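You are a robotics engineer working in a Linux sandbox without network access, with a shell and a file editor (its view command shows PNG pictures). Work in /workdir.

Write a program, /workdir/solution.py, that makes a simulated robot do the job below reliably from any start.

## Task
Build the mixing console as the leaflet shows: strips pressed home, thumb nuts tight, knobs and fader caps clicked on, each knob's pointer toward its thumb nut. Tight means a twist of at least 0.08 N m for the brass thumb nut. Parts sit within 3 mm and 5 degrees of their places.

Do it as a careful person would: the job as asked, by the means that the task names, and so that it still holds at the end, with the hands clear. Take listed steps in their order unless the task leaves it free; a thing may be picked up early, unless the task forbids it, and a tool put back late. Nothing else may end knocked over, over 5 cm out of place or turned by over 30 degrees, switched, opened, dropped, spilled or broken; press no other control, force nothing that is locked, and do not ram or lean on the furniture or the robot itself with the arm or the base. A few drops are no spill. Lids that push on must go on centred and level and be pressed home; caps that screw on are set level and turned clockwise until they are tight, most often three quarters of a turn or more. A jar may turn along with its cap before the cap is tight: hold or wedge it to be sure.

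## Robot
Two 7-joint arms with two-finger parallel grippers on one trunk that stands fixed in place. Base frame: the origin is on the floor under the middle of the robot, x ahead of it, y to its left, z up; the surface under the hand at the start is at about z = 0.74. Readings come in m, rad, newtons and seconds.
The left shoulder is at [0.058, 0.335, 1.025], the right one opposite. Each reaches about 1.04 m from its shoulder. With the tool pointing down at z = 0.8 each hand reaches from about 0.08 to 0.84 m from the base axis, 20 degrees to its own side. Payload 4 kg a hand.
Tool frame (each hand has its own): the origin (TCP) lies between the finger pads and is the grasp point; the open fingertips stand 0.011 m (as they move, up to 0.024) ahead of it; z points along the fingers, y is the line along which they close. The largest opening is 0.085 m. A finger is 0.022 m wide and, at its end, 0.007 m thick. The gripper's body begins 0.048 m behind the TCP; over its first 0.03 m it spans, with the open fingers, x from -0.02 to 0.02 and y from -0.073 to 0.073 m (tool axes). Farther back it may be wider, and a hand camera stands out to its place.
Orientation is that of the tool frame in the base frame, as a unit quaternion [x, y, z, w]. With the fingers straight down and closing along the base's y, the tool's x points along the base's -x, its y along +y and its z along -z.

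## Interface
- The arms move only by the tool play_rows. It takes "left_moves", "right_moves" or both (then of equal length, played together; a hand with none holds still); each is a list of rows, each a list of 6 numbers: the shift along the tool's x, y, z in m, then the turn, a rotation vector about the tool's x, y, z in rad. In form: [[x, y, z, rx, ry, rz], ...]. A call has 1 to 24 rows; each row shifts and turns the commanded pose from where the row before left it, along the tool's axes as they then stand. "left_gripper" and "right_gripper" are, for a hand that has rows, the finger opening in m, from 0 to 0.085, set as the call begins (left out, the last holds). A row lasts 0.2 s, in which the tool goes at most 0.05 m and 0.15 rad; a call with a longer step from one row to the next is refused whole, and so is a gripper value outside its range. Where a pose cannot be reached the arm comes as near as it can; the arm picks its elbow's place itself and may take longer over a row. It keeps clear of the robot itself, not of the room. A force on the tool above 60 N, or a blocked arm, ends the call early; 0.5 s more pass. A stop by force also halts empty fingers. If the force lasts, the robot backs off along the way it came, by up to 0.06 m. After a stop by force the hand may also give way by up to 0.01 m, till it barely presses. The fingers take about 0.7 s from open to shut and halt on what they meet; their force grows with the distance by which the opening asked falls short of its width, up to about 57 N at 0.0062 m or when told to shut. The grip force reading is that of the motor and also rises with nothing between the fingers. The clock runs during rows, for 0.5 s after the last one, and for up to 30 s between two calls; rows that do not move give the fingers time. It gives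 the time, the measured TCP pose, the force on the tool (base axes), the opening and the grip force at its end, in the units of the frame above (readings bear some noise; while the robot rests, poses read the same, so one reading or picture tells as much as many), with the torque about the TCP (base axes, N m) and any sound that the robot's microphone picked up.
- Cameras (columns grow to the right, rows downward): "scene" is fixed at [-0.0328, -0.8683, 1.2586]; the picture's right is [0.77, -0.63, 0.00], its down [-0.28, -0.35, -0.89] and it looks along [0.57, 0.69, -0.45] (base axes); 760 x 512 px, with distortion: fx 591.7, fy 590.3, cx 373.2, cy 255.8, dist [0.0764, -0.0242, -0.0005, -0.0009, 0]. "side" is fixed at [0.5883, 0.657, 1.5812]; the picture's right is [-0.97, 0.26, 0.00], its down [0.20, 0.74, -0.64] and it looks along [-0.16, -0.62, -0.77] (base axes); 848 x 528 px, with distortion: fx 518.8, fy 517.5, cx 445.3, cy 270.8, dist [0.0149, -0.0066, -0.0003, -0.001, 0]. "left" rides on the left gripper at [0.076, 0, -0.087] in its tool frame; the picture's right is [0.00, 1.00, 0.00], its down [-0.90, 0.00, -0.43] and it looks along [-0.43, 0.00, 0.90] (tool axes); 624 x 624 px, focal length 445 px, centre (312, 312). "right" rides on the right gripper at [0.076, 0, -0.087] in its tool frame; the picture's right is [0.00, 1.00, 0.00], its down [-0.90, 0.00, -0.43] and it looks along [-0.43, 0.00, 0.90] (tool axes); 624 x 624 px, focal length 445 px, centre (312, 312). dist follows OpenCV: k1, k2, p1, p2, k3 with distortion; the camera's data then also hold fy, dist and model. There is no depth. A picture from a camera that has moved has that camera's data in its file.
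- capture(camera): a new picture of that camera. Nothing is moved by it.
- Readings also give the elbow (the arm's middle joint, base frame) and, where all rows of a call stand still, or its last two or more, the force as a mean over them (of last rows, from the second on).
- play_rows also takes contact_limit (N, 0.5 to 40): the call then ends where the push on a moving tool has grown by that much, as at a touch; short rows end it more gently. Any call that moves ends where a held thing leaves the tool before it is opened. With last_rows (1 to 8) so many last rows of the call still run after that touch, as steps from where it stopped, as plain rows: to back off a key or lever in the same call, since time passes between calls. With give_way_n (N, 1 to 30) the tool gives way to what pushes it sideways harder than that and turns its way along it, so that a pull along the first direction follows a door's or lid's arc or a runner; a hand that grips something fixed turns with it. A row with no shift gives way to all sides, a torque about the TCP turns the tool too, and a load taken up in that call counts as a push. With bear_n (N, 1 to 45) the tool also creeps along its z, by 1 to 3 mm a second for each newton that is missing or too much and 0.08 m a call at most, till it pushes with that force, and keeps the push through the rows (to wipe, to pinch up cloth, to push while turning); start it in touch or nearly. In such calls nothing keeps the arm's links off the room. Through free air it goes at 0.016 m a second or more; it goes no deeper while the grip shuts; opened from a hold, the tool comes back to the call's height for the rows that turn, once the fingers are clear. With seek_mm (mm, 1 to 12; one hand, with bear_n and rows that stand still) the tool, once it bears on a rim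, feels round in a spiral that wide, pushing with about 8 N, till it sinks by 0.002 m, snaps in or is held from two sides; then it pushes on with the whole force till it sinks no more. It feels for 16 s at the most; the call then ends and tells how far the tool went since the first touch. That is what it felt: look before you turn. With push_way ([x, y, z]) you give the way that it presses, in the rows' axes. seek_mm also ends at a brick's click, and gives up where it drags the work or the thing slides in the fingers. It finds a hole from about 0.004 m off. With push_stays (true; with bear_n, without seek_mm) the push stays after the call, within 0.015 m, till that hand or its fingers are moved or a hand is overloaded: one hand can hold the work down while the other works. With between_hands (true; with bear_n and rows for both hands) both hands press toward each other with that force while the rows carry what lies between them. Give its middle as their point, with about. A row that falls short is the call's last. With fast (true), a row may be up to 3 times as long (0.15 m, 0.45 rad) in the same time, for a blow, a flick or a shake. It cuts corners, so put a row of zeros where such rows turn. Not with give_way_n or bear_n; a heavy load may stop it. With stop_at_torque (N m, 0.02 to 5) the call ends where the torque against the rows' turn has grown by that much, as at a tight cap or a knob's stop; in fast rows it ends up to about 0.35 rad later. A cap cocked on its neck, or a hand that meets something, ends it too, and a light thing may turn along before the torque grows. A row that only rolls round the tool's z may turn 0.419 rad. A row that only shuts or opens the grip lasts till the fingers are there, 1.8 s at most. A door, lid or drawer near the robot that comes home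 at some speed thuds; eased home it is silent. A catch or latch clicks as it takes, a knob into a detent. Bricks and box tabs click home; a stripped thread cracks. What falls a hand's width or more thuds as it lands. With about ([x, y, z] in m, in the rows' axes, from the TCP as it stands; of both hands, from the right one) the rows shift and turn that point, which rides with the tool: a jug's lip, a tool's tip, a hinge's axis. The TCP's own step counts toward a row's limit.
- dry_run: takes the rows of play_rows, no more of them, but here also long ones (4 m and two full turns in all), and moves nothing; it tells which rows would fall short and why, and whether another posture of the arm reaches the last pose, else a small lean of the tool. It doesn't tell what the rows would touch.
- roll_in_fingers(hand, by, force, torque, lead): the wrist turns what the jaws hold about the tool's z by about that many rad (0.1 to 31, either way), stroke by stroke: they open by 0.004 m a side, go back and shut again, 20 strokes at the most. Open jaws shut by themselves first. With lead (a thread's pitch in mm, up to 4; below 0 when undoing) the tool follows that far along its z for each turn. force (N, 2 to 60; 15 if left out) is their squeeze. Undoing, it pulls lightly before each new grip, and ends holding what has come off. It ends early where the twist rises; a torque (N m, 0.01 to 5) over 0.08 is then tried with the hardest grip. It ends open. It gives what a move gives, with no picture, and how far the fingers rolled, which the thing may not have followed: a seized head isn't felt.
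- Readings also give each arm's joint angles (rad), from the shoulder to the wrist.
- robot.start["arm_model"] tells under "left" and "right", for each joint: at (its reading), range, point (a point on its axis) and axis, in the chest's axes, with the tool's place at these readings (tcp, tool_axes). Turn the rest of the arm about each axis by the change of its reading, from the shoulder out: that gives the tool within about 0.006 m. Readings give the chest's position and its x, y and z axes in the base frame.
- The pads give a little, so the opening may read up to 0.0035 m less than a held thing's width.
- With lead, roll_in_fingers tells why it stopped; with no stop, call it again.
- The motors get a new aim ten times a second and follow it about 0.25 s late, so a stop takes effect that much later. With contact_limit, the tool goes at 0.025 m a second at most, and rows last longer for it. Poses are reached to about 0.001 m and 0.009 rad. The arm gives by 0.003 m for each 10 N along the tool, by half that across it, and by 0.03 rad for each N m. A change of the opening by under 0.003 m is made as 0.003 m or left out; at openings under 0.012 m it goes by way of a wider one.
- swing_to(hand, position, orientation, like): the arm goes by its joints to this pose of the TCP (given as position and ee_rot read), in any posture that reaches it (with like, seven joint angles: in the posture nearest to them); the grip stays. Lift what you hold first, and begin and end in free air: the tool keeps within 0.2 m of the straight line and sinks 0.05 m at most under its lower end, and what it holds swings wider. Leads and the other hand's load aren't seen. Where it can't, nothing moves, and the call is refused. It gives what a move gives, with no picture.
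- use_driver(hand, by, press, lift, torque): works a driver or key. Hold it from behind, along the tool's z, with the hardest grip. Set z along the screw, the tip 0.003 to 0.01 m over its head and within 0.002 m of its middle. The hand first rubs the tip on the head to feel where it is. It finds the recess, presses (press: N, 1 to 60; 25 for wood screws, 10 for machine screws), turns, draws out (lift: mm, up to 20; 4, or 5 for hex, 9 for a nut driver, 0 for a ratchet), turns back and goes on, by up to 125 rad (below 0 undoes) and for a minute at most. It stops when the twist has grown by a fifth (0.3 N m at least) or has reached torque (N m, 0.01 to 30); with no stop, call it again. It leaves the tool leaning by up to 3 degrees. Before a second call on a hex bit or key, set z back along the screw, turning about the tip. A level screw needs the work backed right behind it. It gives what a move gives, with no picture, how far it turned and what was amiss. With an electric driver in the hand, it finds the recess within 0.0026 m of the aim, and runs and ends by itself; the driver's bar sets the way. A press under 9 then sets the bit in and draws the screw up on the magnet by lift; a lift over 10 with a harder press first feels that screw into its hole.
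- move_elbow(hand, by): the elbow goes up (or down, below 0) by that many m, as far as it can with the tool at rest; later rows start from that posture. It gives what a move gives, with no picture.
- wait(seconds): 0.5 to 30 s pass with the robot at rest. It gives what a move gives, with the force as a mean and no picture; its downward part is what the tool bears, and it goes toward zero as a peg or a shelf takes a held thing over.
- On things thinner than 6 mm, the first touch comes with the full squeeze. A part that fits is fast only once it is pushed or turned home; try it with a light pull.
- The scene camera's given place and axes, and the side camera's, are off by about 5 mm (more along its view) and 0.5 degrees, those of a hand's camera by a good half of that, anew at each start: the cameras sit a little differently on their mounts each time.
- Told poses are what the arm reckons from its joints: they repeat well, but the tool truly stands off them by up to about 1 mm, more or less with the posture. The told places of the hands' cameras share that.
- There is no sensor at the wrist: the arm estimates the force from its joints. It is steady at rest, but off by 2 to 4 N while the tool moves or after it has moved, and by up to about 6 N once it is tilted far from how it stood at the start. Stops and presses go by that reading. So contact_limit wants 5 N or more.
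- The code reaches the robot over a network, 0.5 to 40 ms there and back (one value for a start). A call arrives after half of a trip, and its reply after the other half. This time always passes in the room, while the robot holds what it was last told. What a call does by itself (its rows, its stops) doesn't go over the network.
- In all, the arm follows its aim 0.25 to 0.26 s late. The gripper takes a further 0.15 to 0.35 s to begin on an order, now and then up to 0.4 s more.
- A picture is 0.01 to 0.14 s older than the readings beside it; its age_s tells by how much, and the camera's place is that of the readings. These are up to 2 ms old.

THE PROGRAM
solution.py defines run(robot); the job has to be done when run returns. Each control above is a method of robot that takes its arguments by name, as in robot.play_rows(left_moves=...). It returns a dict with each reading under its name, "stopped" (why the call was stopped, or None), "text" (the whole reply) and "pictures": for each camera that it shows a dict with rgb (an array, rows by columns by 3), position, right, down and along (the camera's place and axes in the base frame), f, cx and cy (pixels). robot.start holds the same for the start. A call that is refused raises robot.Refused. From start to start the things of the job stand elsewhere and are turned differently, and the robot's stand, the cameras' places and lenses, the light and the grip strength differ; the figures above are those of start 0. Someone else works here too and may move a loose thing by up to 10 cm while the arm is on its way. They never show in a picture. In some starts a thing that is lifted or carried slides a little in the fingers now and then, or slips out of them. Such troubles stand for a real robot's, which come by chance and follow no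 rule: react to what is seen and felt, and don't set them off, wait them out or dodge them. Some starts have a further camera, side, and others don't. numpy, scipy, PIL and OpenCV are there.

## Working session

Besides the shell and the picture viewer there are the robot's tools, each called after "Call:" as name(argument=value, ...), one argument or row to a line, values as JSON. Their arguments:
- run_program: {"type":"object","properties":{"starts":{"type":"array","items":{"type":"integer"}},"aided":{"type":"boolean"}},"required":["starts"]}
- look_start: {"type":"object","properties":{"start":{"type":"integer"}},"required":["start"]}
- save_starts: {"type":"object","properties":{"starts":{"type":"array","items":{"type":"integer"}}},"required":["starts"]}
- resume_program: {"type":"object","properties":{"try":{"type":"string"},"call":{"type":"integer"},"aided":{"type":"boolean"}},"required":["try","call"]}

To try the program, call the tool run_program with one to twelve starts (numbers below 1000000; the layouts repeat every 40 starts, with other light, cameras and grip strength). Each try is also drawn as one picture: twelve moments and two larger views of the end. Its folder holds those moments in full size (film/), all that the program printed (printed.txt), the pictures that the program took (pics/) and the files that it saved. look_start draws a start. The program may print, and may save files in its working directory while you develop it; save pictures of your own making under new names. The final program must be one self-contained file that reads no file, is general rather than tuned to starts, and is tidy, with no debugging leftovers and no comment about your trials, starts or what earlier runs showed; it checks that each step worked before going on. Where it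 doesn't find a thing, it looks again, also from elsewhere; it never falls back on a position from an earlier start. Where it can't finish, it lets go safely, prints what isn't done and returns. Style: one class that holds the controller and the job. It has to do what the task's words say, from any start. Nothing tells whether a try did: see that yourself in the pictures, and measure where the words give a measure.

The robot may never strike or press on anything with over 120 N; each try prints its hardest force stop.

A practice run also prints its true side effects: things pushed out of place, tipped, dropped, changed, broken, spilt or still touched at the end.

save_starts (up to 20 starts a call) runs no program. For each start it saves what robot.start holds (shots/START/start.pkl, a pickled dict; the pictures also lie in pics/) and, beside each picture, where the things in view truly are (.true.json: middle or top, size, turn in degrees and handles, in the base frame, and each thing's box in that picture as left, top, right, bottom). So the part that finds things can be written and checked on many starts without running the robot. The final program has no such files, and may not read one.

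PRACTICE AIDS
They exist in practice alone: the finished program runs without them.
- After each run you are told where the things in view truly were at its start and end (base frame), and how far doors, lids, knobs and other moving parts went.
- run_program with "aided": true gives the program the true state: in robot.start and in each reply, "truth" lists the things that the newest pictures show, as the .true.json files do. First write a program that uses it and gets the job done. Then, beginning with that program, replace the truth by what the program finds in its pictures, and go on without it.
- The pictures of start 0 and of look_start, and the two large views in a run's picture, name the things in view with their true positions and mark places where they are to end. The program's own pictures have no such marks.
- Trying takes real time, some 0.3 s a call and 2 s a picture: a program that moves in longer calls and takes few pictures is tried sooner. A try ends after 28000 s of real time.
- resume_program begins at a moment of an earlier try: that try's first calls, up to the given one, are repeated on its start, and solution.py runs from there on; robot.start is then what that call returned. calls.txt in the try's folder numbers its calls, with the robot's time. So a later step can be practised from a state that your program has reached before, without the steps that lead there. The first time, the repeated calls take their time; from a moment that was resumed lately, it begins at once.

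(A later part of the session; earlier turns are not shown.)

```bash
cd /workdir && wc -l src/*.py && cat dev/build.py && cat src/a_shapes.py
```

```text
   323 src/a_shapes.py
   167 src/b_vision.py
   449 src/c_find.py
   362 src/d_plan.py
   690 src/e_job.py
  1991 total
import sys,glob,os
src=''.join(open(f).read() for f in sorted(glob.glob('/workdir/src/?_*.py')))
if len(sys.argv)>1:
    src+=open('/workdir/dev/wrap.py').read()
    if len(sys.argv)>2: src+='SAVED=%r\n'%open(sys.argv[2],'rb').read()+'def restore(d):\n    vars(d).update(unpack(pickle.loads(SAVED)))\n'
    src+=open(sys.argv[1]).read() if os.path.exists(sys.argv[1]) else 'def MAIN(d):\n    '+sys.argv[1].replace('\\n','\n    ')+'\n'
compile(src,'solution.py','exec')
open('/workdir/solution.py','w').write(src); print(len(src.splitlines()),'lines')
"""Builds the mixing console: strips, thumb nuts, large knobs, small knobs, fader caps.

Every thing is a small set of boxes and cylinders.  These shapes serve to find the things in
the hand cameras' pictures, to measure their poses from their edges, and to keep the hands clear.
"""
from functools import lru_cache, reduce
from itertools import combinations, islice, product
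from types import SimpleNamespace

import cv2
import numpy as np
from scipy.ndimage import maximum_filter1d
from scipy.signal import detrend
from scipy.spatial.transform import Rotation

MM = 0.001
TABLE_Z = 0.74
UP = np.array([0.0, 0.0, 1.0])
HANDS = ("left", "right")

TABLE, RED, YELLOW, GREEN, BLUE, GREY, WOOD, DARK, BLACK, WHITE, BRASS, STEEL, MIRROR, PAPER, HAND = range(15)
COLOURS = {RED: "red", YELLOW: "yellow", GREEN: "green", BLUE: "blue"}
# Brightness, red/green and blue/green of each paint, as logarithms relative to the table top.
TONES = np.array([
    [0.0, 0.0, 0.0], [-0.7, 0.9, 0.15], [-0.2, 0.0, -0.7], [-0.7, -0.68, -0.17], [-0.7, -0.5, 0.7],
    [-0.1, -0.12, 0.27], [-0.7, 0.2, 0.05], [-1.0, -0.12, 0.27], [-1.7, -0.1, 0.25],
    [0.1, -0.12, 0.25], [-0.3, 0.15, -0.75], [-0.3, -0.1, 0.22], [-0.4, -0.05, 0.1],
    [0.1, -0.12, 0.25], [-1.7, -0.1, 0.25]])

# The console's frame: x across the bays, y toward the studs.  A strip's frame has the same axes.
BAY_X = {RED: -90.0, YELLOW: -48.0, GREEN: -6.0, BLUE: 36.0}
STRIP_Y, STRIP_Z, TAB_Y = 9.25, 10.0, -23.0
PLATE_TOP = 43.2
DECK_Z = TABLE_Z + (STRIP_Z + PLATE_TOP) * MM
STRIP_LIE = np.radians(84)
STEPS = ("strip", "nut", "large knob", "small knob", "cap")
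SEATS = list(product(STEPS, COLOURS))
# Per small part: its place along the strip, the height of its underside there, its width, its height.
PARTS = {
    "nut": SimpleNamespace(y=76.0, z=43.3, width=20.4, height=15.0),
    "large knob": SimpleNamespace(y=41.2, z=45.0, width=22.0, height=17.8),
    "small knob": SimpleNamespace(y=9.0, z=45.0, width=16.0, height=17.8),
    "cap": SimpleNamespace(y=-67.0, z=44.5, width=14.0, height=15.8),
}
LEAFLET_WIDTH, LEAFLET_LEAN = 0.42, 0.44


# Poses and shapes

def rotation(vector):
    return cv2.Rodrigues(np.array(vector, float))[0]


def rotation_vector(matrix):
    return Rotation.from_matrix(matrix).as_rotvec()


def yawed(angle):
    return rotation(UP * angle)


def unit(vector):
    return vector / np.maximum(np.linalg.norm(vector, axis=-1, keepdims=True), 1e-12)


def wrapped(angle):
    return (angle + np.pi) % (2 * np.pi) - np.pi


def pose(axes=np.eye(3), origin=(0.0, 0.0, 0.0)):
    matrix = np.eye(4)
    matrix[:3, :3], matrix[:3, 3] = axes, origin
    return matrix


def shifted(frame, shift):
    return pose(frame[:3, :3], frame[:3, 3] + shift)


def inverse(frame):
    return pose(frame[:3, :3].T, -frame[:3, :3].T @ frame[:3, 3])


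def apply(frame, points):
    return points @ frame[:3, :3].T + frame[:3, 3]


def box(x, y, z, paint, is_round=False):
    """A solid from its ranges in mm: centre, half sizes, whether it is round about z, paint."""
    ranges = np.array([x, y, z], float) * MM
    return [*ranges.mean(1), *np.ptp(ranges, axis=1) / 2, is_round, paint]


def around(middle, size):
    return middle - size / 2, middle + size / 2


def disc(x, y, diameter, z, paint):
    return box(around(x, diameter), around(y, diameter), z, paint, True)


def console_solids():
    solids = [box((-112, 112), (-101, 101.7), (0, 49.9), DARK), box((58.1, 112), (-81.1, 99.7), (50, 53), GREY),
              box((-126, -112), (-104, 104.5), (0, 57), WOOD), box((112, 126), (-104, 104.5), (0, 57), WOOD)]
    for y in (40.3, 76.4):
        solids += [box((62, 108), around(y, 29.8), (53, 55.1), BLACK),
                   box((64.7, 105.2), around(y, 24.4), (55.1, 55.3), WHITE)]
    for colour, x in BAY_X.items():
        solids += [box(around(x, 35.1), (-71.75, 59.75), (49.9, 50), BLACK),
                   box(around(x, 36.3), (-98.9, -84.55), (50, 50.5), colour),
                   disc(x, STRIP_Y + PARTS["nut"].y, 5.8, (50, 63), STEEL)]
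    return solids


def strip_solids(colour):
    solids = [box(around(0, 33), (-79.4, 48.6), (0, 40.4), MIRROR),
              box(around(0, 41.1), (-90, 90), (40.4, PLATE_TOP), GREY),
              box((-20.65, -15.45), (-90.15, 60.2), (PLATE_TOP, PLATE_TOP + 0.2), colour),
              box((15.45, 20.65), (-90.15, 60.2), (PLATE_TOP, PLATE_TOP + 0.2), colour),
              box(around(0, 6.4), around(TAB_Y, 23), (PLATE_TOP, 64.7), colour),
              box(around(0, 2.3), (-85, -41), (PLATE_TOP, PLATE_TOP + 0.2), BLACK),
              box(around(0, 7.8), around(PARTS["cap"].y, 13.9), (PLATE_TOP, 44.6), BLACK),
              box(around(0, 3), around(PARTS["cap"].y, 8), (44.6, 53), MIRROR)]
    return solids + [disc(0, PARTS[kind].y, 6, (PLATE_TOP, 55), MIRROR) for kind in ("large knob", "small knob")]


def part_solids(kind, colour):
    width, top = PARTS[kind].width, PARTS[kind].height
    if kind == "nut":
        return [disc(0, 0, width, (2.6, top - 0.3), BRASS), disc(0, 0, 14, (0, 2.6), BRASS),
                disc(0, 0, 6.2, (-0.05, top), BLACK)]
    mark = BLACK if colour == YELLOW else WHITE
    if kind == "cap":
        return [box(around(0, width), around(0, 23.8), (0, top), colour),
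                box(around(0, 12.4), around(0, 2), (top, top + 0.2), mark),
                box(around(0, 3.6), around(0, 8.6), (-0.05, 0), BLACK)]
    return [disc(0, 0, width, (0, top - 1.2), colour), disc(0, 0, width - 0.8, (top - 1.2, top), colour),
            box(around(0, 2), (0.8, width / 2 - 0.6), (top, top + 0.4), mark), disc(0, 0, 6.2, (-0.05, 0), BLACK)]


def leaflet_solids():
    """The board, and in steps the stand behind it."""
    return [box(around(0, LEAFLET_WIDTH / MM), (38 * step, 38 * step + 38), (18 * step, 297 - 32 * step), PAPER)
            for step in range(6)]


def tip_reach(opening):
    """How far the fingertips stand ahead of the tool's origin."""
    return (np.sqrt(57.15 ** 2 - (opening / MM / 2 - 5.8) ** 2) - 32.8) * MM


def hand_solids(opening):
    tip, inner = tip_reach(opening) / MM, opening / MM / 2
    solids = [box((-20, 20), around(0, max(132, 2 * inner + 62)), (-78, -48), HAND),
              disc(0, 0, 92, (-150, -68), HAND), disc(0, 0, 100, (-310, -150), HAND),
              disc(0, 0, 160, (-235, -165), HAND), box((30, 98), (-23, 23), (-125, -87), HAND)]
    for low, high, thick, half in ((0, 6, 8.5, 11), (6, 20, 12.5, 11), (20, 37, 17, 13.5),
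                                   (37, 48, 31, 13.5), (48, tip + 48, 33, 19.5)):
        solids += [box((-half, half), (side * inner, side * (inner + thick)), (tip - high, tip - low), HAND)
                   for side in (-1, 1)]
    return solids


def outline_samples(solids, spacing):
    """Points on the solids' rims and edges, with the edges' directions."""
    points, tangents = [], []
    for solid in solids:
        centre, half = solid[:3], solid[3:6]
        levels = (-1, 1) if half[2] > 0.75 * MM else (1,)
        if solid[6]:
            angles = np.linspace(0, 2 * np.pi, max(12, int(2 * np.pi * half[0] / spacing)), endpoint=False)
            cos, sin, one = np.cos(angles), np.sin(angles), np.ones_like(angles)
            points += [centre + half * np.c_[cos, sin, level * one] for level in levels]
            tangents += [np.c_[-sin, cos, 0 * one]] * len(levels)
            continue
        for axis in range(3 if len(levels) == 2 else 2):
            count = max(1, int(2 * half[axis] / spacing))
            run = np.outer((np.arange(count) + 0.5) * 2 / count - 1, np.eye(3)[axis])
            for signs in product((-1, 1), (-1, 1) if axis == 2 else levels):
                points.append(centre + half * (run + np.insert(signs, axis, 0)))
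                tangents.append(np.tile(np.eye(3)[axis], (count, 1)))
    return np.vstack(points), np.vstack(tangents)


def surface_samples(solids):
    """Points all over the solids' surfaces, closer together on thin solids."""
    points = []
    for solid in solids:
        half = solid[3:6]
        spacing = np.clip(np.sort(half)[1] * 0.6, 5 * MM, 18 * MM)
        grid = np.array(list(product(*(np.linspace(-1, 1, int(np.ceil(2 * h / spacing)) + 1) for h in half))))
        grid = grid[np.abs(grid).max(1) > 0.999]
        if solid[6]:
            grid[:, :2] = unit(grid[:, :2]) * np.abs(grid[:, :2]).max(1, keepdims=True)
        points.append(solid[:3] + half * grid)
    return np.vstack(points)


@lru_cache(maxsize=None)
def shape(kind, variant=None):
    """The shape of a kind of thing; the variant is its colour, or a hand's opening."""
    builders = {"console": console_solids, "leaflet": leaflet_solids,
                "strip": lambda: strip_solids(variant), "hand": lambda: hand_solids(variant)}
    solids = np.array(builders[kind]() if kind in builders else part_solids(kind, variant), float)
    low, high = (solids[:, :3] - solids[:, 3:6]).min(0), (solids[:, :3] + solids[:, 3:6]).max(0)
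    edges, tangents = outline_samples(solids, np.clip(np.max(high - low) / 65, 0.8 * MM, 5 * MM))
    return SimpleNamespace(solids=solids, centre=(low + high) / 2, half=(high - low) / 2, edges=edges,
                           tangents=tangents, corners=np.array(list(product(*zip(low, high)))),
                           surface=surface_samples(solids[solids[:, 5] > 0.5 * MM]))


def seat_of(kind, bay):
    """Where a part of this bay belongs, in the console's frame."""
    y, z = (0, 0) if kind == "strip" else (PARTS[kind].y, PARTS[kind].z)
    return pose(origin=np.array([BAY_X[bay], STRIP_Y + y, STRIP_Z + z]) * MM)


def make_thing(kind, colour, frame):
    return SimpleNamespace(kind=kind, colour=colour, frame=frame, shape=shape(kind, colour), sure=True, doubt=0.0)


def moved(thing, frame):
    return SimpleNamespace(**{**vars(thing), "frame": frame})


def hue(kind, colour):
    """The colour by which a kind of part shows in the pictures."""
    return YELLOW if kind == "nut" else colour


def middle(thing):
    return apply(thing.frame, thing.shape.centre)


def turned(thing, turn, pivot, shift=0):
    """A thing after a turn (a rotation vector) about a point, and a shift."""
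    return moved(thing, pose(rotation(turn), pivot - rotation(turn) @ pivot + shift) @ thing.frame)


def handle(thing):
    """The point that the fingers go for: a strip's tab, or a small part's middle."""
    return apply(thing.frame, np.array([0, TAB_Y, 54]) * MM) if thing.kind == "strip" else middle(thing)


def undersides(kind):
    """The directions in a part's frame that may point down when it rests, the upright one first."""
    if kind == "strip":
        return [rotation([0, lie, 0]) @ -UP for lie in (0, STRIP_LIE, -STRIP_LIE)]
    return [-UP, *np.eye(3)[0 if kind == "cap" else 1:]]


def lying_on(underside):
    """The least turn that makes a direction point down."""
    return rotation(unit(np.cross(UP, underside) + [1e-9, 0, 0]) * np.arccos(np.clip(-underside[2], -1, 1)))


def is_upright(thing):
    return thing.frame[2, 2] > 0.98


def clearance(thing):
    """How high a thing's lowest point is over the table."""
    return apply(thing.frame, thing.shape.surface)[:, 2].min() - TABLE_Z


def resting(kind, colour, axes, place, level=TABLE_Z):
    """A thing with these axes that rests on a level surface with its middle over the place."""
    form = shape(kind, colour)
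    origin = np.r_[place[:2] - axes[:2] @ form.centre, level - np.min(form.surface @ axes[2])]
    return make_thing(kind, colour, pose(axes, origin))


def ray_lengths(origin, rays, centres, halves, rounds):
    """How far each ray goes until it enters each solid; infinite where it misses."""
    offset = origin - centres
    slope = 1 / np.where(np.abs(rays) < 1e-9, 1e-9, rays)[:, None]
    mid, span = -offset * slope, halves * np.abs(slope)
    enter, leave = (mid - span).max(2), (mid + span).min(2)
    if np.any(rounds):
        flat, off = rays[:, :2], offset[rounds, :2]
        square = np.maximum((flat ** 2).sum(1, keepdims=True), 1e-12)
        closest = -(flat @ off.T) / square
        chord = closest ** 2 - ((off ** 2).sum(1) - halves[rounds, 0] ** 2) / square
        root = np.sqrt(np.abs(chord)) * np.sign(chord)
        enter[:, rounds] = np.maximum(enter[:, rounds], closest - root)
        leave[:, rounds] = np.minimum(leave[:, rounds], closest + root)
    return np.where((enter <= leave) & (enter > 0), enter, np.inf)


def cast(eye, rays, things):
    """For each ray: its length to the first hit, the paint there, and which thing it is (-1: table)."""
    length = np.where(rays[:, 2] < -1e-3, (TABLE_Z - 0.5 * MM - eye[2]) / np.minimum(rays[:, 2], -1e-3), 9.0)
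    paint, owner = np.full(len(rays), TABLE), np.full(len(rays), -1)
    for index, thing in enumerate(things):
        form, axes = thing.shape, thing.frame[:3, :3]
        origin, local = (eye - thing.frame[:3, 3]) @ axes, rays @ axes
        toward = form.centre - origin
        near = np.flatnonzero(toward @ toward - np.maximum(local @ toward, 0) ** 2 <= form.half @ form.half)
        if len(near):
            solids = form.solids
            lengths = ray_lengths(origin, local[near], solids[:, :3], solids[:, 3:6], solids[:, 6] > 0)
            first, shortest = lengths.argmin(1), lengths.min(1)
            closer = shortest < length[near]
            hit = near[closer]
            length[hit], paint[hit], owner[hit] = shortest[closer], solids[first[closer], 7], index
    return length, paint, owner


def distance_to(points, things, limit=0.03):
    """The least distance of any of the points from the things, or the limit if that is less."""
    least = limit
    for thing in things:
        form = thing.shape
        local = (points - thing.frame[:3, 3]) @ thing.frame[:3, :3]
        local = local[(np.abs(local - form.centre) < form.half + max(least, 0)).all(1)]
        if len(local):
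            solids = form.solids
            offset = np.abs(local[:, None] - solids[:, :3])
            rounds = solids[:, 6] > 0
            offset[:, rounds, 0], offset[:, rounds, 1] = np.hypot(offset[:, rounds, 0], offset[:, rounds, 1]), 0
            gap = offset - solids[:, 3:6]
            least = min(least, np.min(np.linalg.norm(np.maximum(gap, 0), axis=2) + np.minimum(gap.max(2), 0)))
    return least
```

```bash
cd /workdir && cat src/b_vision.py
```

```text
# Seeing

# Typical tones (red/green, blue/green) of each kind of pixel, in light, sheen and shade.
SWATCHES = ((TABLE, 0.0, 0.0), (TABLE, 0.08, -0.14), (GREY, -0.12, 0.27), (WOOD, 0.22, 0.07),
            (RED, 0.9, 0.13), (RED, 0.52, 0.17), (YELLOW, 0.0, -0.55), (YELLOW, 0.15, -0.7),
            (GREEN, -0.6, -0.12), (GREEN, -0.42, 0.03), (BLUE, -0.5, 0.7), (BLUE, -0.36, 0.55))


def tones_of(rgb):
    logs = np.log(rgb + 10.0)
    return np.stack([logs.mean(-1), logs[..., 0] - logs[..., 1], logs[..., 2] - logs[..., 1]], -1)


def told_camera(picture):
    left, _, right = np.linalg.svd(np.array([picture["right"], picture["down"], picture["along"]]).T)
    return pose(left @ right, picture["position"])


def table_tone(pictures):
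    """The table top's tone in one camera: that of most of the bright, warm pixels in its middle."""
    tones = np.vstack([tones_of(p["rgb"][150:375:3, ::3].astype(np.float32)).reshape(-1, 3) for p in pictures])
    tones = tones[(tones[:, 2] < -0.15) & (tones[:, 0] > np.median(tones[:, 0]) - 0.15)]
    return np.median(tones, axis=0)


def make_view(picture, mount, tone, hand):
    """A picture with its camera's pose, each pixel's tone and sort, and the hand that shows in it."""
    rgb = picture["rgb"].astype(np.float32)
    smooth = tones_of(cv2.GaussianBlur(rgb, (0, 0), 0.7)) - tone
    swatches = np.array(SWATCHES)
    closest = ((smooth[..., None, 1:] - swatches[:, 1:]) ** 2).sum(-1).argmin(-1)
    sorts = swatches[closest, 0].astype(np.uint8)
    sorts[np.isin(sorts, (TABLE, GREY)) & (smooth[..., 0] < -0.75)] = DARK
    return SimpleNamespace(rgb=rgb, tones=smooth, sorts=sorts, frame=told_camera(picture) @ mount, hand=hand,
                           focal=picture["f"], centre=np.array([picture["cx"], picture["cy"]]) - 0.5,
                           size=np.array(rgb.shape[1::-1]))


def project(view, points):
    local = (points - view.frame[:3, 3]) @ view.frame[:3, :3]
    return local[..., :2] / np.maximum(local[..., 2:], 1e-3) * view.focal + view.centre


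def rays_through(view, pixels):
    flat = (pixels - view.centre) / view.focal
    return unit(np.concatenate([flat, np.ones_like(flat[..., :1])], -1)) @ view.frame[:3, :3].T


def on_level(view, pixels, height):
    rays, eye = rays_through(view, pixels), view.frame[:3, 3]
    return eye + rays * (height - eye[2]) / np.minimum(rays[..., 2:], -1e-3)


def inside(view, pixels, margin=0):
    return ((pixels >= margin) & (pixels <= view.size - 1 - margin)).all(-1)


def sample(image, pixels):
    pixels = pixels.astype(np.float32)
    return cv2.remap(image, pixels[..., 0], pixels[..., 1], cv2.INTER_LINEAR, borderMode=cv2.BORDER_REPLICATE)


def nearest(view, pixels):
    """The indices of the view's pixels that are nearest to some places in it."""
    return tuple(np.round(np.clip(pixels.reshape(-1, 2), 0, view.size - 1)).astype(int).T[::-1])


def visible_share(view, thing, others):
    """The share of a thing that is in the picture and not behind other things or the fingers."""
    eye, points = view.frame[:3, 3], apply(thing.frame, thing.shape.surface[::3])
    length = cast(eye, unit(points - eye), [view.hand, *others])[0]
    return np.mean(inside(view, project(view, points), 2) & (length > np.linalg.norm(points - eye, axis=1) - 2 * MM))


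def contour(thing, eye):
    """A thing's edge points and their directions, with the sides of its cylinders as the eye sees them."""
    form, local_eye = thing.shape, apply(inverse(thing.frame), eye)
    points, tangents = [form.edges], [form.tangents]
    for solid in form.solids[(form.solids[:, 6] > 0) & (form.solids[:, 5] > 3 * MM)]:
        toward = local_eye[:2] - solid[:2]
        spread = np.arccos(min(1.0, solid[3] / np.linalg.norm(toward)))
        run = np.outer(np.linspace(-0.8, 0.8, 8) * solid[5], UP)
        for angle in np.arctan2(toward[1], toward[0]) + np.array([-spread, spread]):
            points.append(solid[:3] + solid[3] * np.array([np.cos(angle), np.sin(angle), 0]) + run)
            tangents.append(np.tile(UP, (len(run), 1)))
    return apply(thing.frame, np.vstack(points)), np.vstack(tangents) @ thing.frame[:3, :3].T


def find_edges(view, group, others, reach):
    """Looks across each visible edge of some things for the change of paint that belongs there."""
    eye = view.frame[:3, 3]
    points, tangents = (np.vstack(a) for a in zip(*(contour(thing, eye) for thing in group)))
    pixels = project(view, points)
    along = unit(project(view, points + 0.1 * MM * tangents) - pixels)
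    keep = inside(view, pixels, reach + 3)
    points, pixels, along = points[keep], pixels[keep], along[keep]
    across = along[:, ::-1] * [1, -1]
    scene = [*group, view.hand, *others]
    probes = pixels + np.array([0.0, -1.0, 1.0, -4.0, 4.0])[:, None, None] * across
    length, paint, _ = (a.reshape(5, -1) for a in cast(eye, rays_through(view, probes.reshape(-1, 2)), scene))
    expected = (TONES[paint[2]] - TONES[paint[1]]) * [0.4, 1, 1]
    keep = ((length[0] > np.linalg.norm(points - eye, axis=1) - 0.7 * MM) & (paint != HAND).all(0)
            & ~np.isin(paint[1:3], (WOOD, MIRROR)).any(0) & (np.linalg.norm(expected, axis=1) > 0.19))
    points, pixels, along, across, expected = (a[keep] for a in (points, pixels, along, across, expected))
    if len(points) == 0:
        return SimpleNamespace(points=points, across=across, found=pixels, good=keep[keep])
    steps = np.arange(-reach - 1, reach + 1.01, 0.5)
    line = pixels[:, None] + steps[:, None] * across[:, None]
    rgb = sum(sample(view.rgb, line + side * along[:, None]) for side in (-1, 0, 1)) / 3
    tones = tones_of(rgb) * [0.4, 1, 1]
    change = tones[:, 4:] - tones[:, :-4]
    wanted = np.einsum("nsk,nk->ns", change, unit(expected))
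    agreement = np.clip(wanted / (np.linalg.norm(change, axis=2) + 0.02), 0, 1)
    sharpness = np.linalg.norm(rgb[:, 3:-1] - rgb[:, 1:-3], axis=2)
    steps, rows = steps[2:-2], np.arange(len(points))
    response = np.sqrt(np.maximum(wanted, 0) * sharpness) * agreement * np.exp(-0.5 * (steps / reach) ** 2)
    best = response.argmax(1)
    window = np.abs(steps - steps[best, None]) <= 1.5
    weight = np.maximum(sharpness - 0.5 * np.max(sharpness * window, axis=1, keepdims=True), 0) * window + 1e-9 * window
    offset = (weight * steps).sum(1) / weight.sum(1)
    strong = wanted[rows, best] > np.maximum(0.04, 0.1 * np.linalg.norm(expected, axis=1))
    good = strong & (np.abs(offset) < reach - 0.4)
    return SimpleNamespace(points=points, across=across, found=pixels + offset[:, None] * across, good=good)


def fit_edges(views, group, others, slack, reaches=(10, 5, 3), axes=np.eye(3), mount_slack=(0,) * 6):
    """Moves a group of things as one until their edges lie on those in the views.

    The slack tells how far it may be off: three shifts and three turns along the given axes.
    With mount_slack the views' common camera mount is corrected too.  The result holds the first
    thing's frame, that correction, and the number and share of the edge points that agree.
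    """
    pivot = middle(group[0])
    stiffness = np.diag(1 / (np.r_[slack, mount_slack] + 1e-7) ** 2)
    state = np.zeros(12)

    def placed():
        turn = rotation(axes @ state[3:6])
        motion = pose(turn, pivot + axes @ state[:3] - turn @ pivot)
        mount = pose(rotation(state[9:]), state[6:9])
        return motion, mount, [moved(view, view.frame @ mount) for view in views]

    for reach in reaches:
        motion, mount, cameras = placed()
        edges = [find_edges(view, [moved(t, motion @ t.frame) for t in group], others, reach) for view in cameras]
        anchors = [apply(inverse(motion), e.points[e.good]) for e in edges]
        for scale in (reach / 2, reach / 4, reach / 6, reach / 6):
            motion, mount, cameras = placed()
            rows, errors = [], []
            for view, edge, anchor in zip(cameras, edges, anchors):
                points, across, turn = apply(motion, anchor), edge.across[edge.good], view.frame[:3, :3]
                local = (points - view.frame[:3, 3]) @ turn
                pull = np.c_[across, -(across * local[:, :2]).sum(1) / local[:, 2]] * view.focal / local[:, 2:]
                push = pull @ turn.T
                rows.append(np.c_[push @ axes, np.cross(points - pivot, push) @ axes, -pull, -np.cross(local, pull)])
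                errors.append(((edge.found[edge.good] - project(view, points)) * across).sum(1))
            rows, errors = np.vstack(rows), np.concatenate(errors)
            weighted = rows.T * (0.5 / (1 + (errors / scale) ** 2))
            normal = weighted @ rows + stiffness
            state += np.linalg.solve(normal, weighted @ errors - stiffness @ state)
    motion, mount, _ = placed()
    count = int(np.sum(np.abs(errors) < 1.2))
    return SimpleNamespace(frame=motion @ group[0].frame, mount=mount, count=count, shift=state[:6],
                           share=count / max(1, sum(len(e.points) for e in edges)),
                           doubt=np.sqrt(np.diag(np.linalg.inv(normal)))[:6])
```

```bash
cd /workdir && cat src/c_find.py
```

```text
# Finding things

# How strongly a pixel of each sort (table, own colour, other colour, grey, wood, dark) speaks for a paint.
EVIDENCE = {GREY: (-1.5, -1, -2, 1.5, -1, 0.4), MIRROR: (-0.3, -1, -2, 1.2, -1, 0.5), STEEL: (-0.5, -1, -1, 1, -1, 0),
            WOOD: (-1, -2, -2, -1, 2, 0), DARK: (-2, -1, -1, -0.3, -0.5, 1), BLACK: (-1, -0.3, -0.3, 0.3, -0.3, 1),
            WHITE: (0, -1, -1, 0.5, -1, -1), **{colour: (-2, 5, -3, -1, -1, -0.7) for colour in COLOURS}}


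@lru_cache(maxsize=None)
def evidence_table():
    table = np.zeros((HAND + 1, DARK + 1))
    for paint, (plain, own, other, *rest) in EVIDENCE.items():
        table[paint] = [plain, *(own if colour == paint else other for colour in COLOURS), *rest]
    return table


def patch(view, points, count):
    """About so many pixels, in a grid that covers the points as the view shows them."""
    pixels = project(view, points)
    low, high = np.clip(pixels.min(0), 0, view.size - 1), np.clip(pixels.max(0), 0, view.size - 1)
    step = max(0.7, np.sqrt(np.prod(high - low) / count))
    grid = np.meshgrid(*(np.arange(a, b + 0.01, step) for a, b in zip(low, high)))
    return np.stack(grid, -1), step


def scorer(view, points, others, count=2500):
    """A function that tells how well a thing near the points explains the view, in square centimetres."""
    pixels, step = patch(view, points, count)
    eye, pixels = view.frame[:3, 3], pixels.reshape(-1, 2)
    rays, sorts = rays_through(view, pixels), view.sorts[nearest(view, pixels)]
    free_length, behind, _ = cast(eye, rays, [view.hand, *others])
    table = evidence_table()

    def score(thing):
        length, paint, owner = cast(eye, rays, [thing])
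        shown = (owner == 0) & (length < free_length) & (behind != PAPER)
        gain = table[paint[shown], sorts[shown]] - np.maximum(table[behind[shown], sorts[shown]], 0)
        return float(gain @ (length[shown] * step / view.focal * 100) ** 2)
    return score


def cube(centre, half):
    return centre + np.array(list(product((-1, 1), repeat=3))) * half


def blobs(mask):
    """The patches in a mask: their outlines, areas, centres, and the middles of their thickest parts."""
    mask = cv2.morphologyEx(mask.astype(np.uint8), cv2.MORPH_CLOSE, np.ones((3, 3), np.uint8))
    found = []
    for outline in cv2.findContours(mask, cv2.RETR_EXTERNAL, cv2.CHAIN_APPROX_SIMPLE)[0]:
        if cv2.contourArea(outline) < 25:
            continue
        moments = cv2.moments(cv2.convexHull(outline))
        left, top, width, height = cv2.boundingRect(outline)
        depth = cv2.distanceTransform(np.pad(mask[top:top + height, left:left + width], 1), cv2.DIST_L2, 3)
        found.append(SimpleNamespace(
            outline=outline[:, 0].astype(float), area=moments["m00"], thickness=2 * depth.max(),
            centre=np.array([moments["m10"], moments["m01"]]) / moments["m00"],
            core=np.argwhere(depth >= 0.75 * depth.max()).mean(0)[::-1] + [left - 1, top - 1]))
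    return found


def scale_at(view, point):
    """The size in m of a pixel at a point."""
    return (point - view.frame[:3, 3]) @ view.frame[:3, 2] / view.focal


def find_console(views):
    """The console, from any two of its coloured bay labels that lie the right way apart."""
    guesses = []
    for view in views:
        labels = [(colour, on_level(view, blob.centre, TABLE_Z + 50.5 * MM), blob.area)
                  for colour in COLOURS for blob in blobs(view.sorts == colour)]
        labels = [(colour, place) for colour, place, area in labels
                  if 250e-6 < area * scale_at(view, place) ** 2 < 800e-6]
        for (first, a), (second, b) in combinations(labels, 2):
            if first != second and abs(np.linalg.norm(b - a) - (BAY_X[second] - BAY_X[first]) * MM) < 5 * MM:
                axes = yawed(np.arctan2(b[1] - a[1], b[0] - a[0]))
                label = np.array([(BAY_X[first] + BAY_X[second]) / 2, -91.7, 50.5]) * MM
                guess = make_thing("console", None, pose(axes, (a + b) / 2 - axes @ label))
                guesses.append((scorer(view, apply(guess.frame, guess.shape.corners), [])(guess), guess))
    score, console = max(guesses, key=lambda guess: guess[0], default=(0, None))
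    return console if score > 100 else None


def find_leaflet(views, others):
    """The leaflet, from the line along which its white board stands on the table."""
    cell, half = 4 * MM, 170
    plan = np.stack([*np.meshgrid(*[np.arange(-half, half + 1) * cell] * 2), np.full((2 * half + 1,) * 2, TABLE_Z)], -1)
    plan[..., 0] += 0.7
    total, seen = np.zeros(plan.shape[:2], np.float32), np.zeros(plan.shape[:2], np.float32)
    for view in views:
        pixels, eye = project(view, plan), view.frame[:3, 3]
        shown = inside(view, pixels)
        shown[shown] = cast(eye, unit(plan[shown] - eye), [view.hand, *others])[2] < 0
        white = (view.sorts == GREY) & (view.tones[..., 0] > -0.45)
        total += shown * sample(white.astype(np.float32) - (view.sorts == TABLE), pixels)
        seen += shown
    whiteness, best = total / np.maximum(seen, 1), (1.1, None)
    x, y = np.meshgrid(*[np.arange(-65, 66) * cell] * 2)
    for yaw in np.radians(np.arange(-180, 0.1, 1.5)):
        across, back = np.abs(x * np.cos(yaw) + y * np.sin(yaw)), y * np.cos(yaw) - x * np.sin(yaw)
        board = (across < LEAFLET_WIDTH / 2) & (np.abs(back - 0.008) < 0.008)
        front = (across < LEAFLET_WIDTH / 2) & (np.abs(back + 0.008) < 0.008)
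        beside = (np.abs(across - LEAFLET_WIDTH / 2 - 0.02) < 0.02) & (np.abs(back - 0.008) < 0.008)
        pattern = (board / board.sum() - 0.4 * front / front.sum() - 0.6 * beside / beside.sum()).astype(np.float32)
        _, score, _, (column, row) = cv2.minMaxLoc(cv2.filter2D(whiteness, -1, pattern, borderType=cv2.BORDER_CONSTANT))
        if score > best[0]:
            frame = pose(yawed(yaw) @ rotation([-LEAFLET_LEAN, 0, 0]), plan[row, column])
            best = score, make_thing("leaflet", None, frame)
    return best[1]


def stray_masks(view, others):
    """For each colour: the pixels that show it although none of the known things accounts for that."""
    grid = np.stack(np.meshgrid(*(np.arange(1.0, size, 3) for size in view.size)), -1)
    paints = cast(view.frame[:3, 3], rays_through(view, grid.reshape(-1, 2)), [view.hand, *others])[1]
    paints = np.kron(paints.reshape(grid.shape[:2]), np.ones((3, 3), int))[:view.size[1], :view.size[0]]
    bridge = int(np.clip(9 * MM / scale_at(view, on_level(view, view.centre, DECK_Z)), 3, 31)) | 1
    masks = {}
    for colour in COLOURS:
        known = np.isin(paints, (colour, PAPER, BRASS if colour == YELLOW else colour))
        known |= (paints == WOOD) & (view.tones[..., 1] < 0.7) & (colour == RED)
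        stray = (view.sorts == colour) & (cv2.dilate(known.astype(np.uint8), np.ones((7, 7), np.uint8)) == 0)
        stray = cv2.morphologyEx(stray.astype(np.uint8), cv2.MORPH_OPEN, np.ones((2, 2), np.uint8))
        stray = cv2.morphologyEx(stray, cv2.MORPH_CLOSE, cv2.getStructuringElement(cv2.MORPH_ELLIPSE, (bridge, bridge)))
        masks[colour] = (stray > 0) & (view.sorts == colour)
    return masks


def level_under(view, pixel, height, console):
    """The level on which a thing lies that shows at a pixel with a point this high: the table or the console."""
    local = apply(inverse(console.frame), on_level(view, pixel, DECK_Z + height))
    return DECK_Z if (np.abs(local - console.shape.centre) < console.shape.half)[:2].all() else TABLE_Z


def triangulate(views, colour, place, others):
    """The point near a place at which all views show the most of a stray colour; None if there is none."""
    span = np.arange(-0.05, 0.051, 2.5 * MM)
    grid = np.stack(np.meshgrid(place[0] + span, place[1] + span, TABLE_Z + 0.065 + 1.2 * span), -1)
    grid, votes = grid.reshape(len(span), -1, 3), 1.0
    for view in views:
        stray = stray_masks(view, others)[colour].astype(np.float32)
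        density = cv2.GaussianBlur(stray, (0, 0), 5 * MM / scale_at(view, place))
        votes = votes * (0.1 + sample(density, project(view, grid)))
    best = grid.reshape(-1, 3)[votes.argmax()]
    crest = (votes > 0.85 * votes.max()) & (np.linalg.norm(grid - best, axis=-1) < 0.02)
    return grid[crest].mean(0) if votes.max() ** (1 / len(views)) > 0.35 else None


def climb(thing, score, steps):
    """Moves a thing for as long as its score rises, by three shifts and three turns of these sizes at most."""
    best = score(thing)
    moves = np.kron(np.diag(steps)[np.flatnonzero(steps)], [[1], [-1]])
    for share in (1, 0.5, 0.25):
        for _ in range(4):
            before = best
            for move in moves * share:
                other = turned(thing, move[3:], handle(thing), move[:3])
                value = score(other)
                if value > best:
                    best, thing = value, other
            if best == before:
                break
    return thing


def end_for_end(strip):
    return turned(strip, np.pi * strip.frame[:3, 2], handle(strip))


def strip_scorer(views, place, others):
    scores = [scorer(view, cube(place, [0.125, 0.125, 0.05]), others, 3500) for view in views]
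    return lambda strip: sum(score(strip) for score in scores)


def strip_at(colour, axes, pixel, view, level):
    """A strip that rests on a level with its tab at a pixel."""
    strip = resting("strip", colour, axes, np.zeros(2), level)
    return moved(strip, shifted(strip.frame, on_level(view, pixel, handle(strip)[2]) - handle(strip)))


def best_strip(guesses, views, others, steps):
    """The best that some guesses of a strip's pose lead to, either way round, with its score."""
    found = []
    for strip in guesses:
        near = [view for view in views if inside(view, project(view, handle(strip)), -40)]
        score = strip_scorer(near, handle(strip), others)
        strip = climb(strip, score, steps)
        strip = max(strip, climb(end_for_end(strip), score, steps), key=score)
        found.append((score(strip), strip))
    return max(found, key=lambda guess: guess[0], default=(0, None))


def find_strip(views, colour, others):
    """A loose strip, from the patches of its colour that may be its tab; the others begin with the console."""
    guesses = []
    for view in views:
        for blob in blobs(stray_masks(view, others)[colour]):
            level = level_under(view, blob.core, 35 * MM, others[0])
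            place = on_level(view, blob.core, level + 35 * MM)
            metal = np.isin(view.sorts[nearest(view, patch(view, cube(place, 0.025), 400)[0])], (GREY, DARK))
            if not 4 * MM < blob.thickness * scale_at(view, place) < 30 * MM or metal.mean() < 0.1:
                continue
            score = strip_scorer([view], place, others)
            for underside in undersides("strip"):
                strips = [strip_at(colour, yawed(yaw) @ lying_on(underside), blob.core, view, level)
                          for yaw in np.radians(range(0, 360, 12))]
                guesses.append(max(((score(strip), strip) for strip in strips), key=lambda guess: guess[0]))
    guesses = [strip for _, strip in sorted(guesses, key=lambda guess: -guess[0])[:4]]
    score, strip = best_strip(guesses, views, others, [4 * MM, 4 * MM, 0, 0, 0, 0.05])
    if score < 25:
        return None
    strip.sure = clearance(strip) < MM
    return strip


def inspect_strip(views, colour, place, others):
    """A strip in any pose with its tab near a place, from close views of it; None if there is none."""
    tab = triangulate(views, colour, place, others)
    if tab is None:
        return None
    guesses, score = [], strip_scorer(views, tab, others)
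    for yaw, pitch, lie in product(range(0, 360, 15), (-15, 0, 15), range(-84, 85, 28)):
        strip = make_thing("strip", colour, pose(Rotation.from_euler("ZXY", [yaw, pitch, lie], True).as_matrix()))
        guesses.append(moved(strip, shifted(strip.frame, tab - handle(strip))))
    value, strip = best_strip(sorted(guesses, key=score)[-4:], views, others, [3 * MM] * 3 + [0.08] * 3)
    fit = fit_edges(views, [strip], others, [0.004] * 3 + [0.06] * 3, (12, 8, 5, 3))
    return moved(strip, fit.frame) if value > 25 and fit.share > 0.4 else None


def examine_strip(view, strip, others):
    """A strip near its pose in the map, measured in a close view; None if it does not lie so."""
    fit = fit_edges([view], [strip], others, [0.006, 0.006, 0.001, 0.005, 0.005, 0.08], (16, 9, 5, 3))
    seen, score = moved(strip, fit.frame), strip_scorer([view], handle(strip), others)
    return seen if fit.share > 0.45 and fit.count > 60 and score(seen) > max(score(end_for_end(seen)), 0) else None


def faces(part, eye, rays):
    """For rays toward a small part: whether each hits it, the paint there, and the surface's normal."""
    solids, axes = part.shape.solids, part.frame[:3, :3]
    origin, local = (eye - part.frame[:3, 3]) @ axes, rays @ axes
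    lengths = ray_lengths(origin, local, solids[:, :3], solids[:, 3:6], solids[:, 6] > 0)
    first, length = solids[lengths.argmin(1)], lengths.min(1)
    hit = np.isfinite(length)
    offset = origin + local * np.where(hit, length, 0)[:, None] - first[:, :3]
    normal = np.sign(offset) * (np.abs(offset) > first[:, 3:6] - 1e-6)
    flank = (first[:, 6] > 0) & (normal[:, 2] == 0)
    normal[flank, :2] = offset[flank, :2] / first[flank, 3:4]
    return hit, first[:, 7], normal * hit[:, None]


def view_meter(view, centre, colour, others):
    """A function that tells how badly a small part at about this centre matches one view, from 0 up.

    The part's shading, its marks and each kind of ground are filled with the tones that suit them best.
    The share of the picture's variation that is then left counts, and so does a wrong hue.
    """
    pixels, step = patch(view, cube(centre, [0.016, 0.016, 0.012]), 1700)
    eye, rays = view.frame[:3, 3], rays_through(view, pixels.reshape(-1, 2))
    free_length, behind, _ = cast(eye, rays, [view.hand, *others])
    usable = free_length > np.linalg.norm(centre - eye) - 5 * MM
    if usable.sum() < 300:
        return lambda part: 1.0
    tones = sample(view.tones, pixels).reshape(-1, 3)[usable] * [0.3, 1, 1]
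    coloured = view.sorts[nearest(view, pixels)][usable] == colour
    grounds = behind[:, None] == np.unique(behind[usable])

    def filled(regions):
        regions = regions.reshape(*pixels.shape[:2], -1).astype(np.float32)
        regions = cv2.GaussianBlur(regions, (0, 0), max(0.4, 1.1 / step)).reshape(len(rays), -1)[usable]
        return regions, np.linalg.solve(regions.T @ regions + 0.05 * np.eye(regions.shape[1]), regions.T @ tones)

    regions, fills = filled(grounds)
    variation = max(np.sum((regions @ fills - tones) ** 2), 1e-6)

    def mismatch(part):
        hit, paint, normal = faces(part, eye, rays)
        marks = np.c_[hit & (paint == WHITE), hit & (paint == BLACK)]
        regions, fills = filled(np.c_[marks, hit, normal, grounds & ~hit[:, None]])
        fills[:2] *= fills[:2, :1] * [[1], [-1]] > 0
        body = (regions[:, 2] > 0.9) & coloured
        if body.sum() < 0.07 * regions[:, 2].sum() + 5:
            return 1.0
        off_hue = np.abs(tones[body].mean(0) - TONES[part.colour or BRASS])[1] * (0.6 if colour == YELLOW else 0.1)
        return float(np.sum((regions @ fills - tones) ** 2) / variation + off_hue)
    return mismatch


def mismatch_meter(views, centre, colour, others):
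    meters = [view_meter(view, centre, colour, others) for view in views]
    return lambda part: sum(meter(part) for meter in meters) / len(meters)


def spun(part, angle):
    return moved(part, part.frame @ pose(yawed(angle)))


def aim_pointer(views, knob):
    """The knob, turned about its axis to where the views show its pointer."""
    form, turns, ridge = PARTS[knob.kind], np.radians(np.arange(0, 360, 3)), 0
    line = np.array([[side, form.width * share, form.height + 0.3] for side in (0, -2.2, 2.2)
                     for share in np.linspace(0.15, 0.38, 7)]) * MM
    points = np.array([apply(spun(knob, turn).frame, line) for turn in turns])
    contrast = unit(TONES[BLACK if knob.colour == YELLOW else WHITE] - TONES[knob.colour])
    for view in views:
        facing = max(0, unit(view.frame[:3, 3] - middle(knob)) @ knob.frame[:3, 2])
        marked = (sample(view.tones, project(view, points)) @ contrast).reshape(len(turns), 3, -1)
        ridge += facing * np.mean(marked[:, 0] - 0.5 * marked[:, 1:].mean(1) - 0.5 * marked[:, 1:].max(1), axis=1)
    return spun(knob, turns[ridge.argmax()])


def collar_doubt(views, part):
    """How much close views speak against a standing nut's way up: only its underside shows a collar."""
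    if part.kind != "nut" or abs(part.frame[2, 2]) < 0.9:
        return 0
    radii, axes = np.linspace(5, 8.5, 15) * MM, part.frame[:3, :3] * np.sign(part.frame[2, 2])
    spokes = np.array([axes @ yawed(angle)[:, 0] for angle in np.radians(range(0, 360, 10))])
    face = middle(part) + 7.3 * MM * axes[:, 2] + radii[:, None, None] * spokes
    shades = np.array([sample(view.tones, project(view, face))[..., 0] for view in views])
    ringed = np.percentile(detrend(shades, axis=1).std(1), 75, axis=1) > 0.025
    return 0.12 * np.mean(ringed == (part.frame[2, 2] > 0))


def part_guesses(views, colour, kinds, place, level, others, postures=None):
    """For each kind of small part and each of its postures: the pose at a place that suits the views best."""
    mismatch, guesses = mismatch_meter(views, place, colour, others), []
    adrift = len(views) > 1 and level > TABLE_Z
    for kind in kinds:
        for underside in undersides(kind)[:postures]:
            turns = kind == "cap" or underside[2] == 0
            parts = [resting(kind, None if kind == "nut" else colour, yawed(yaw) @ lying_on(underside), place, level)
                     for yaw in np.radians(range(0, 180, 15) if turns else [0])]
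            steps = [MM, MM, MM * adrift, 0.12 * adrift, 0.12 * adrift, 0.12 * turns]
            part = min(parts, key=mismatch)
            for half_turn in range(2 if underside[2] == 0 else 1):
                part = climb(turned(part, np.pi * half_turn * UP, middle(part)), lambda other: -mismatch(other), steps)
                guess = aim_pointer(views, part) if "knob" in kind else part
                guess.doubt = mismatch(guess) + (0 if postures else collar_doubt(views, guess))
                guesses.append(guess)
    return sorted(guesses, key=lambda guess: guess.doubt)


def part_blobs(view, others):
    """The stray patches of colour that may be whole small parts; the others begin with the console."""
    found, eye = [], view.frame[:3, 3]
    for colour, mask in stray_masks(view, others).items():
        for blob in blobs(mask):
            blob.colour, blob.level = colour, level_under(view, blob.centre, 9 * MM, others[0])
            blob.place = on_level(view, blob.centre, blob.level + 9 * MM)
            size = scale_at(view, blob.place)
            length, paint, owner = cast(eye, rays_through(view, blob.outline), [view.hand, *others])
            hidden = (length < np.linalg.norm(blob.place - eye) - 0.01) | (paint == BLACK) & (owner == 1)
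            if (120e-6 < blob.area * size ** 2 < 1100e-6 and np.ptp(blob.outline, axis=0).max() * size < 45 * MM
                    and inside(view, blob.outline, 2).all() and hidden.mean() < 0.2 and on_table(blob.place)):
                found.append(blob)
    return found


def on_table(place):
    return 0.2 < place[0] < 1.15 and abs(place[1]) < 0.75


def identify(view, blob, kinds, others):
    """The small part that a view shows at a patch; it is sure if it plainly stands on the table."""
    part = part_guesses([view], blob.colour, kinds, blob.place, blob.level, others, 1)[0]
    part.sure = part.doubt < 0.3 and blob.level == TABLE_Z
    part.doubt += range_doubt(view, blob.place)
    return part


def range_doubt(view, place):
    return 0.5 * np.linalg.norm(place - view.frame[:3, 3])


def inspect_part(views, colour, kinds, place, others):
    """A small part in any pose near a place, from close views of it; None if there is none."""
    centre = triangulate(views, colour, place, others)
    if centre is None:
        return None
    level = TABLE_Z if centre[2] < TABLE_Z + 0.02 else centre[2] - 9 * MM
    part = part_guesses(views, colour, kinds, centre, level, others)[0]
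    if part.kind != "cap" and not is_upright(part):
        part = spun(part, np.arctan2(part.frame[2, 0], -part.frame[2, 1]))
    return part if part.doubt < 0.6 else None


def is_gone(view, part, things):
    """Whether a view shows that a loose part is no longer where the map has it."""
    others = [thing for thing in things if thing is not part]
    near = np.linalg.norm(middle(part) - view.frame[:3, 3]) < 0.55
    if not near or not inside(view, project(view, middle(part))) or visible_share(view, part, others) < 0.75:
        return False
    if part.kind == "strip":
        return scorer(view, apply(part.frame, part.shape.corners), others)(part) < 0
    pixels = nearest(view, project(view, apply(part.frame, part.shape.surface)))
    glaring = part.kind == "nut" and np.ptp(view.tones[pixels][:, 0]) > 0.8
    return np.mean(view.sorts[pixels] == (part.colour or YELLOW)) < 0.08 and not glaring


def examine_part(view, part, kinds, others):
    """A small part near its pose in the map, measured in a close view; None if it does not lie so."""
    colour, place = part.colour or YELLOW, middle(part)
    if is_upright(part) and clearance(part) < MM:
        places = [blob.place for blob in part_blobs(view, others) if blob.colour == colour]
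        places = [place] + [other for other in places if 2.5 * MM < np.linalg.norm(other - place) < 0.015]
        guesses = [part_guesses([view], colour, kinds, other, TABLE_Z, others)[0] for other in places]
        seen = min(guesses, key=lambda guess: guess.doubt)
        if seen.kind != part.kind or not is_upright(seen) or seen.doubt > 0.45:
            return None
        turn = np.arctan2(*(seen.frame[:3, :2].T @ part.frame[:3, 0])[::-1])
        seen = spun(seen, {"nut": turn, "cap": np.pi * (abs(turn) > np.pi / 2)}.get(seen.kind, 0))
    else:
        mismatch = mismatch_meter([view], place, colour, others)
        seen = climb(part, lambda other: -mismatch(other), [MM, MM, 0, 0, 0, 0])
        if mismatch(seen) > 0.7:
            return None
    fit = fit_edges([view], [seen], others, [0.002, 0.002, 0, 0, 0, 0.1 * (seen.kind != "nut")], (5, 3))
    return moved(part, fit.frame)


def repointed(view, part):
    """A knob turned to where a view shows its pointer, if that is far from where it was taken to be."""
    if "knob" not in part.kind:
        return part
    aimed = aim_pointer([view], part)
    return aimed if aimed.frame[:3, 0] @ part.frame[:3, 0] < np.cos(0.25) else part


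def fit_in_hand(view, part, others):
    """Measures a held part, which may have shifted or turned a little between the fingers."""
    axes = view.hand.frame[:3, :3]
    if part.kind == "strip":
        return fit_edges([view], [part], others, [0.002, 0.001, 0.001, 0.01, 0.03, 0.01], (12, 6, 3), axes)
    turn = {"nut": 0, "cap": 0.01}.get(part.kind, 0.08)
    for _ in range(6):
        fit = fit_edges([view], [part], others, [0.002, 0.0005, 0, 0, 0, turn], (10, 5, 3), axes)
        part = moved(part, fit.frame)
        if abs(fit.shift[5]) < 0.035:
            break
    return fit


def fit_seated(view, part, others):
    """Measures a part that should be in its seat."""
    slack = [MM, MM, MM, 0, 0, 0.15 * (part.kind != "nut")]
    return fit_edges([view], [repointed(view, part)], others, slack, (8, 5, 3, 3))
```

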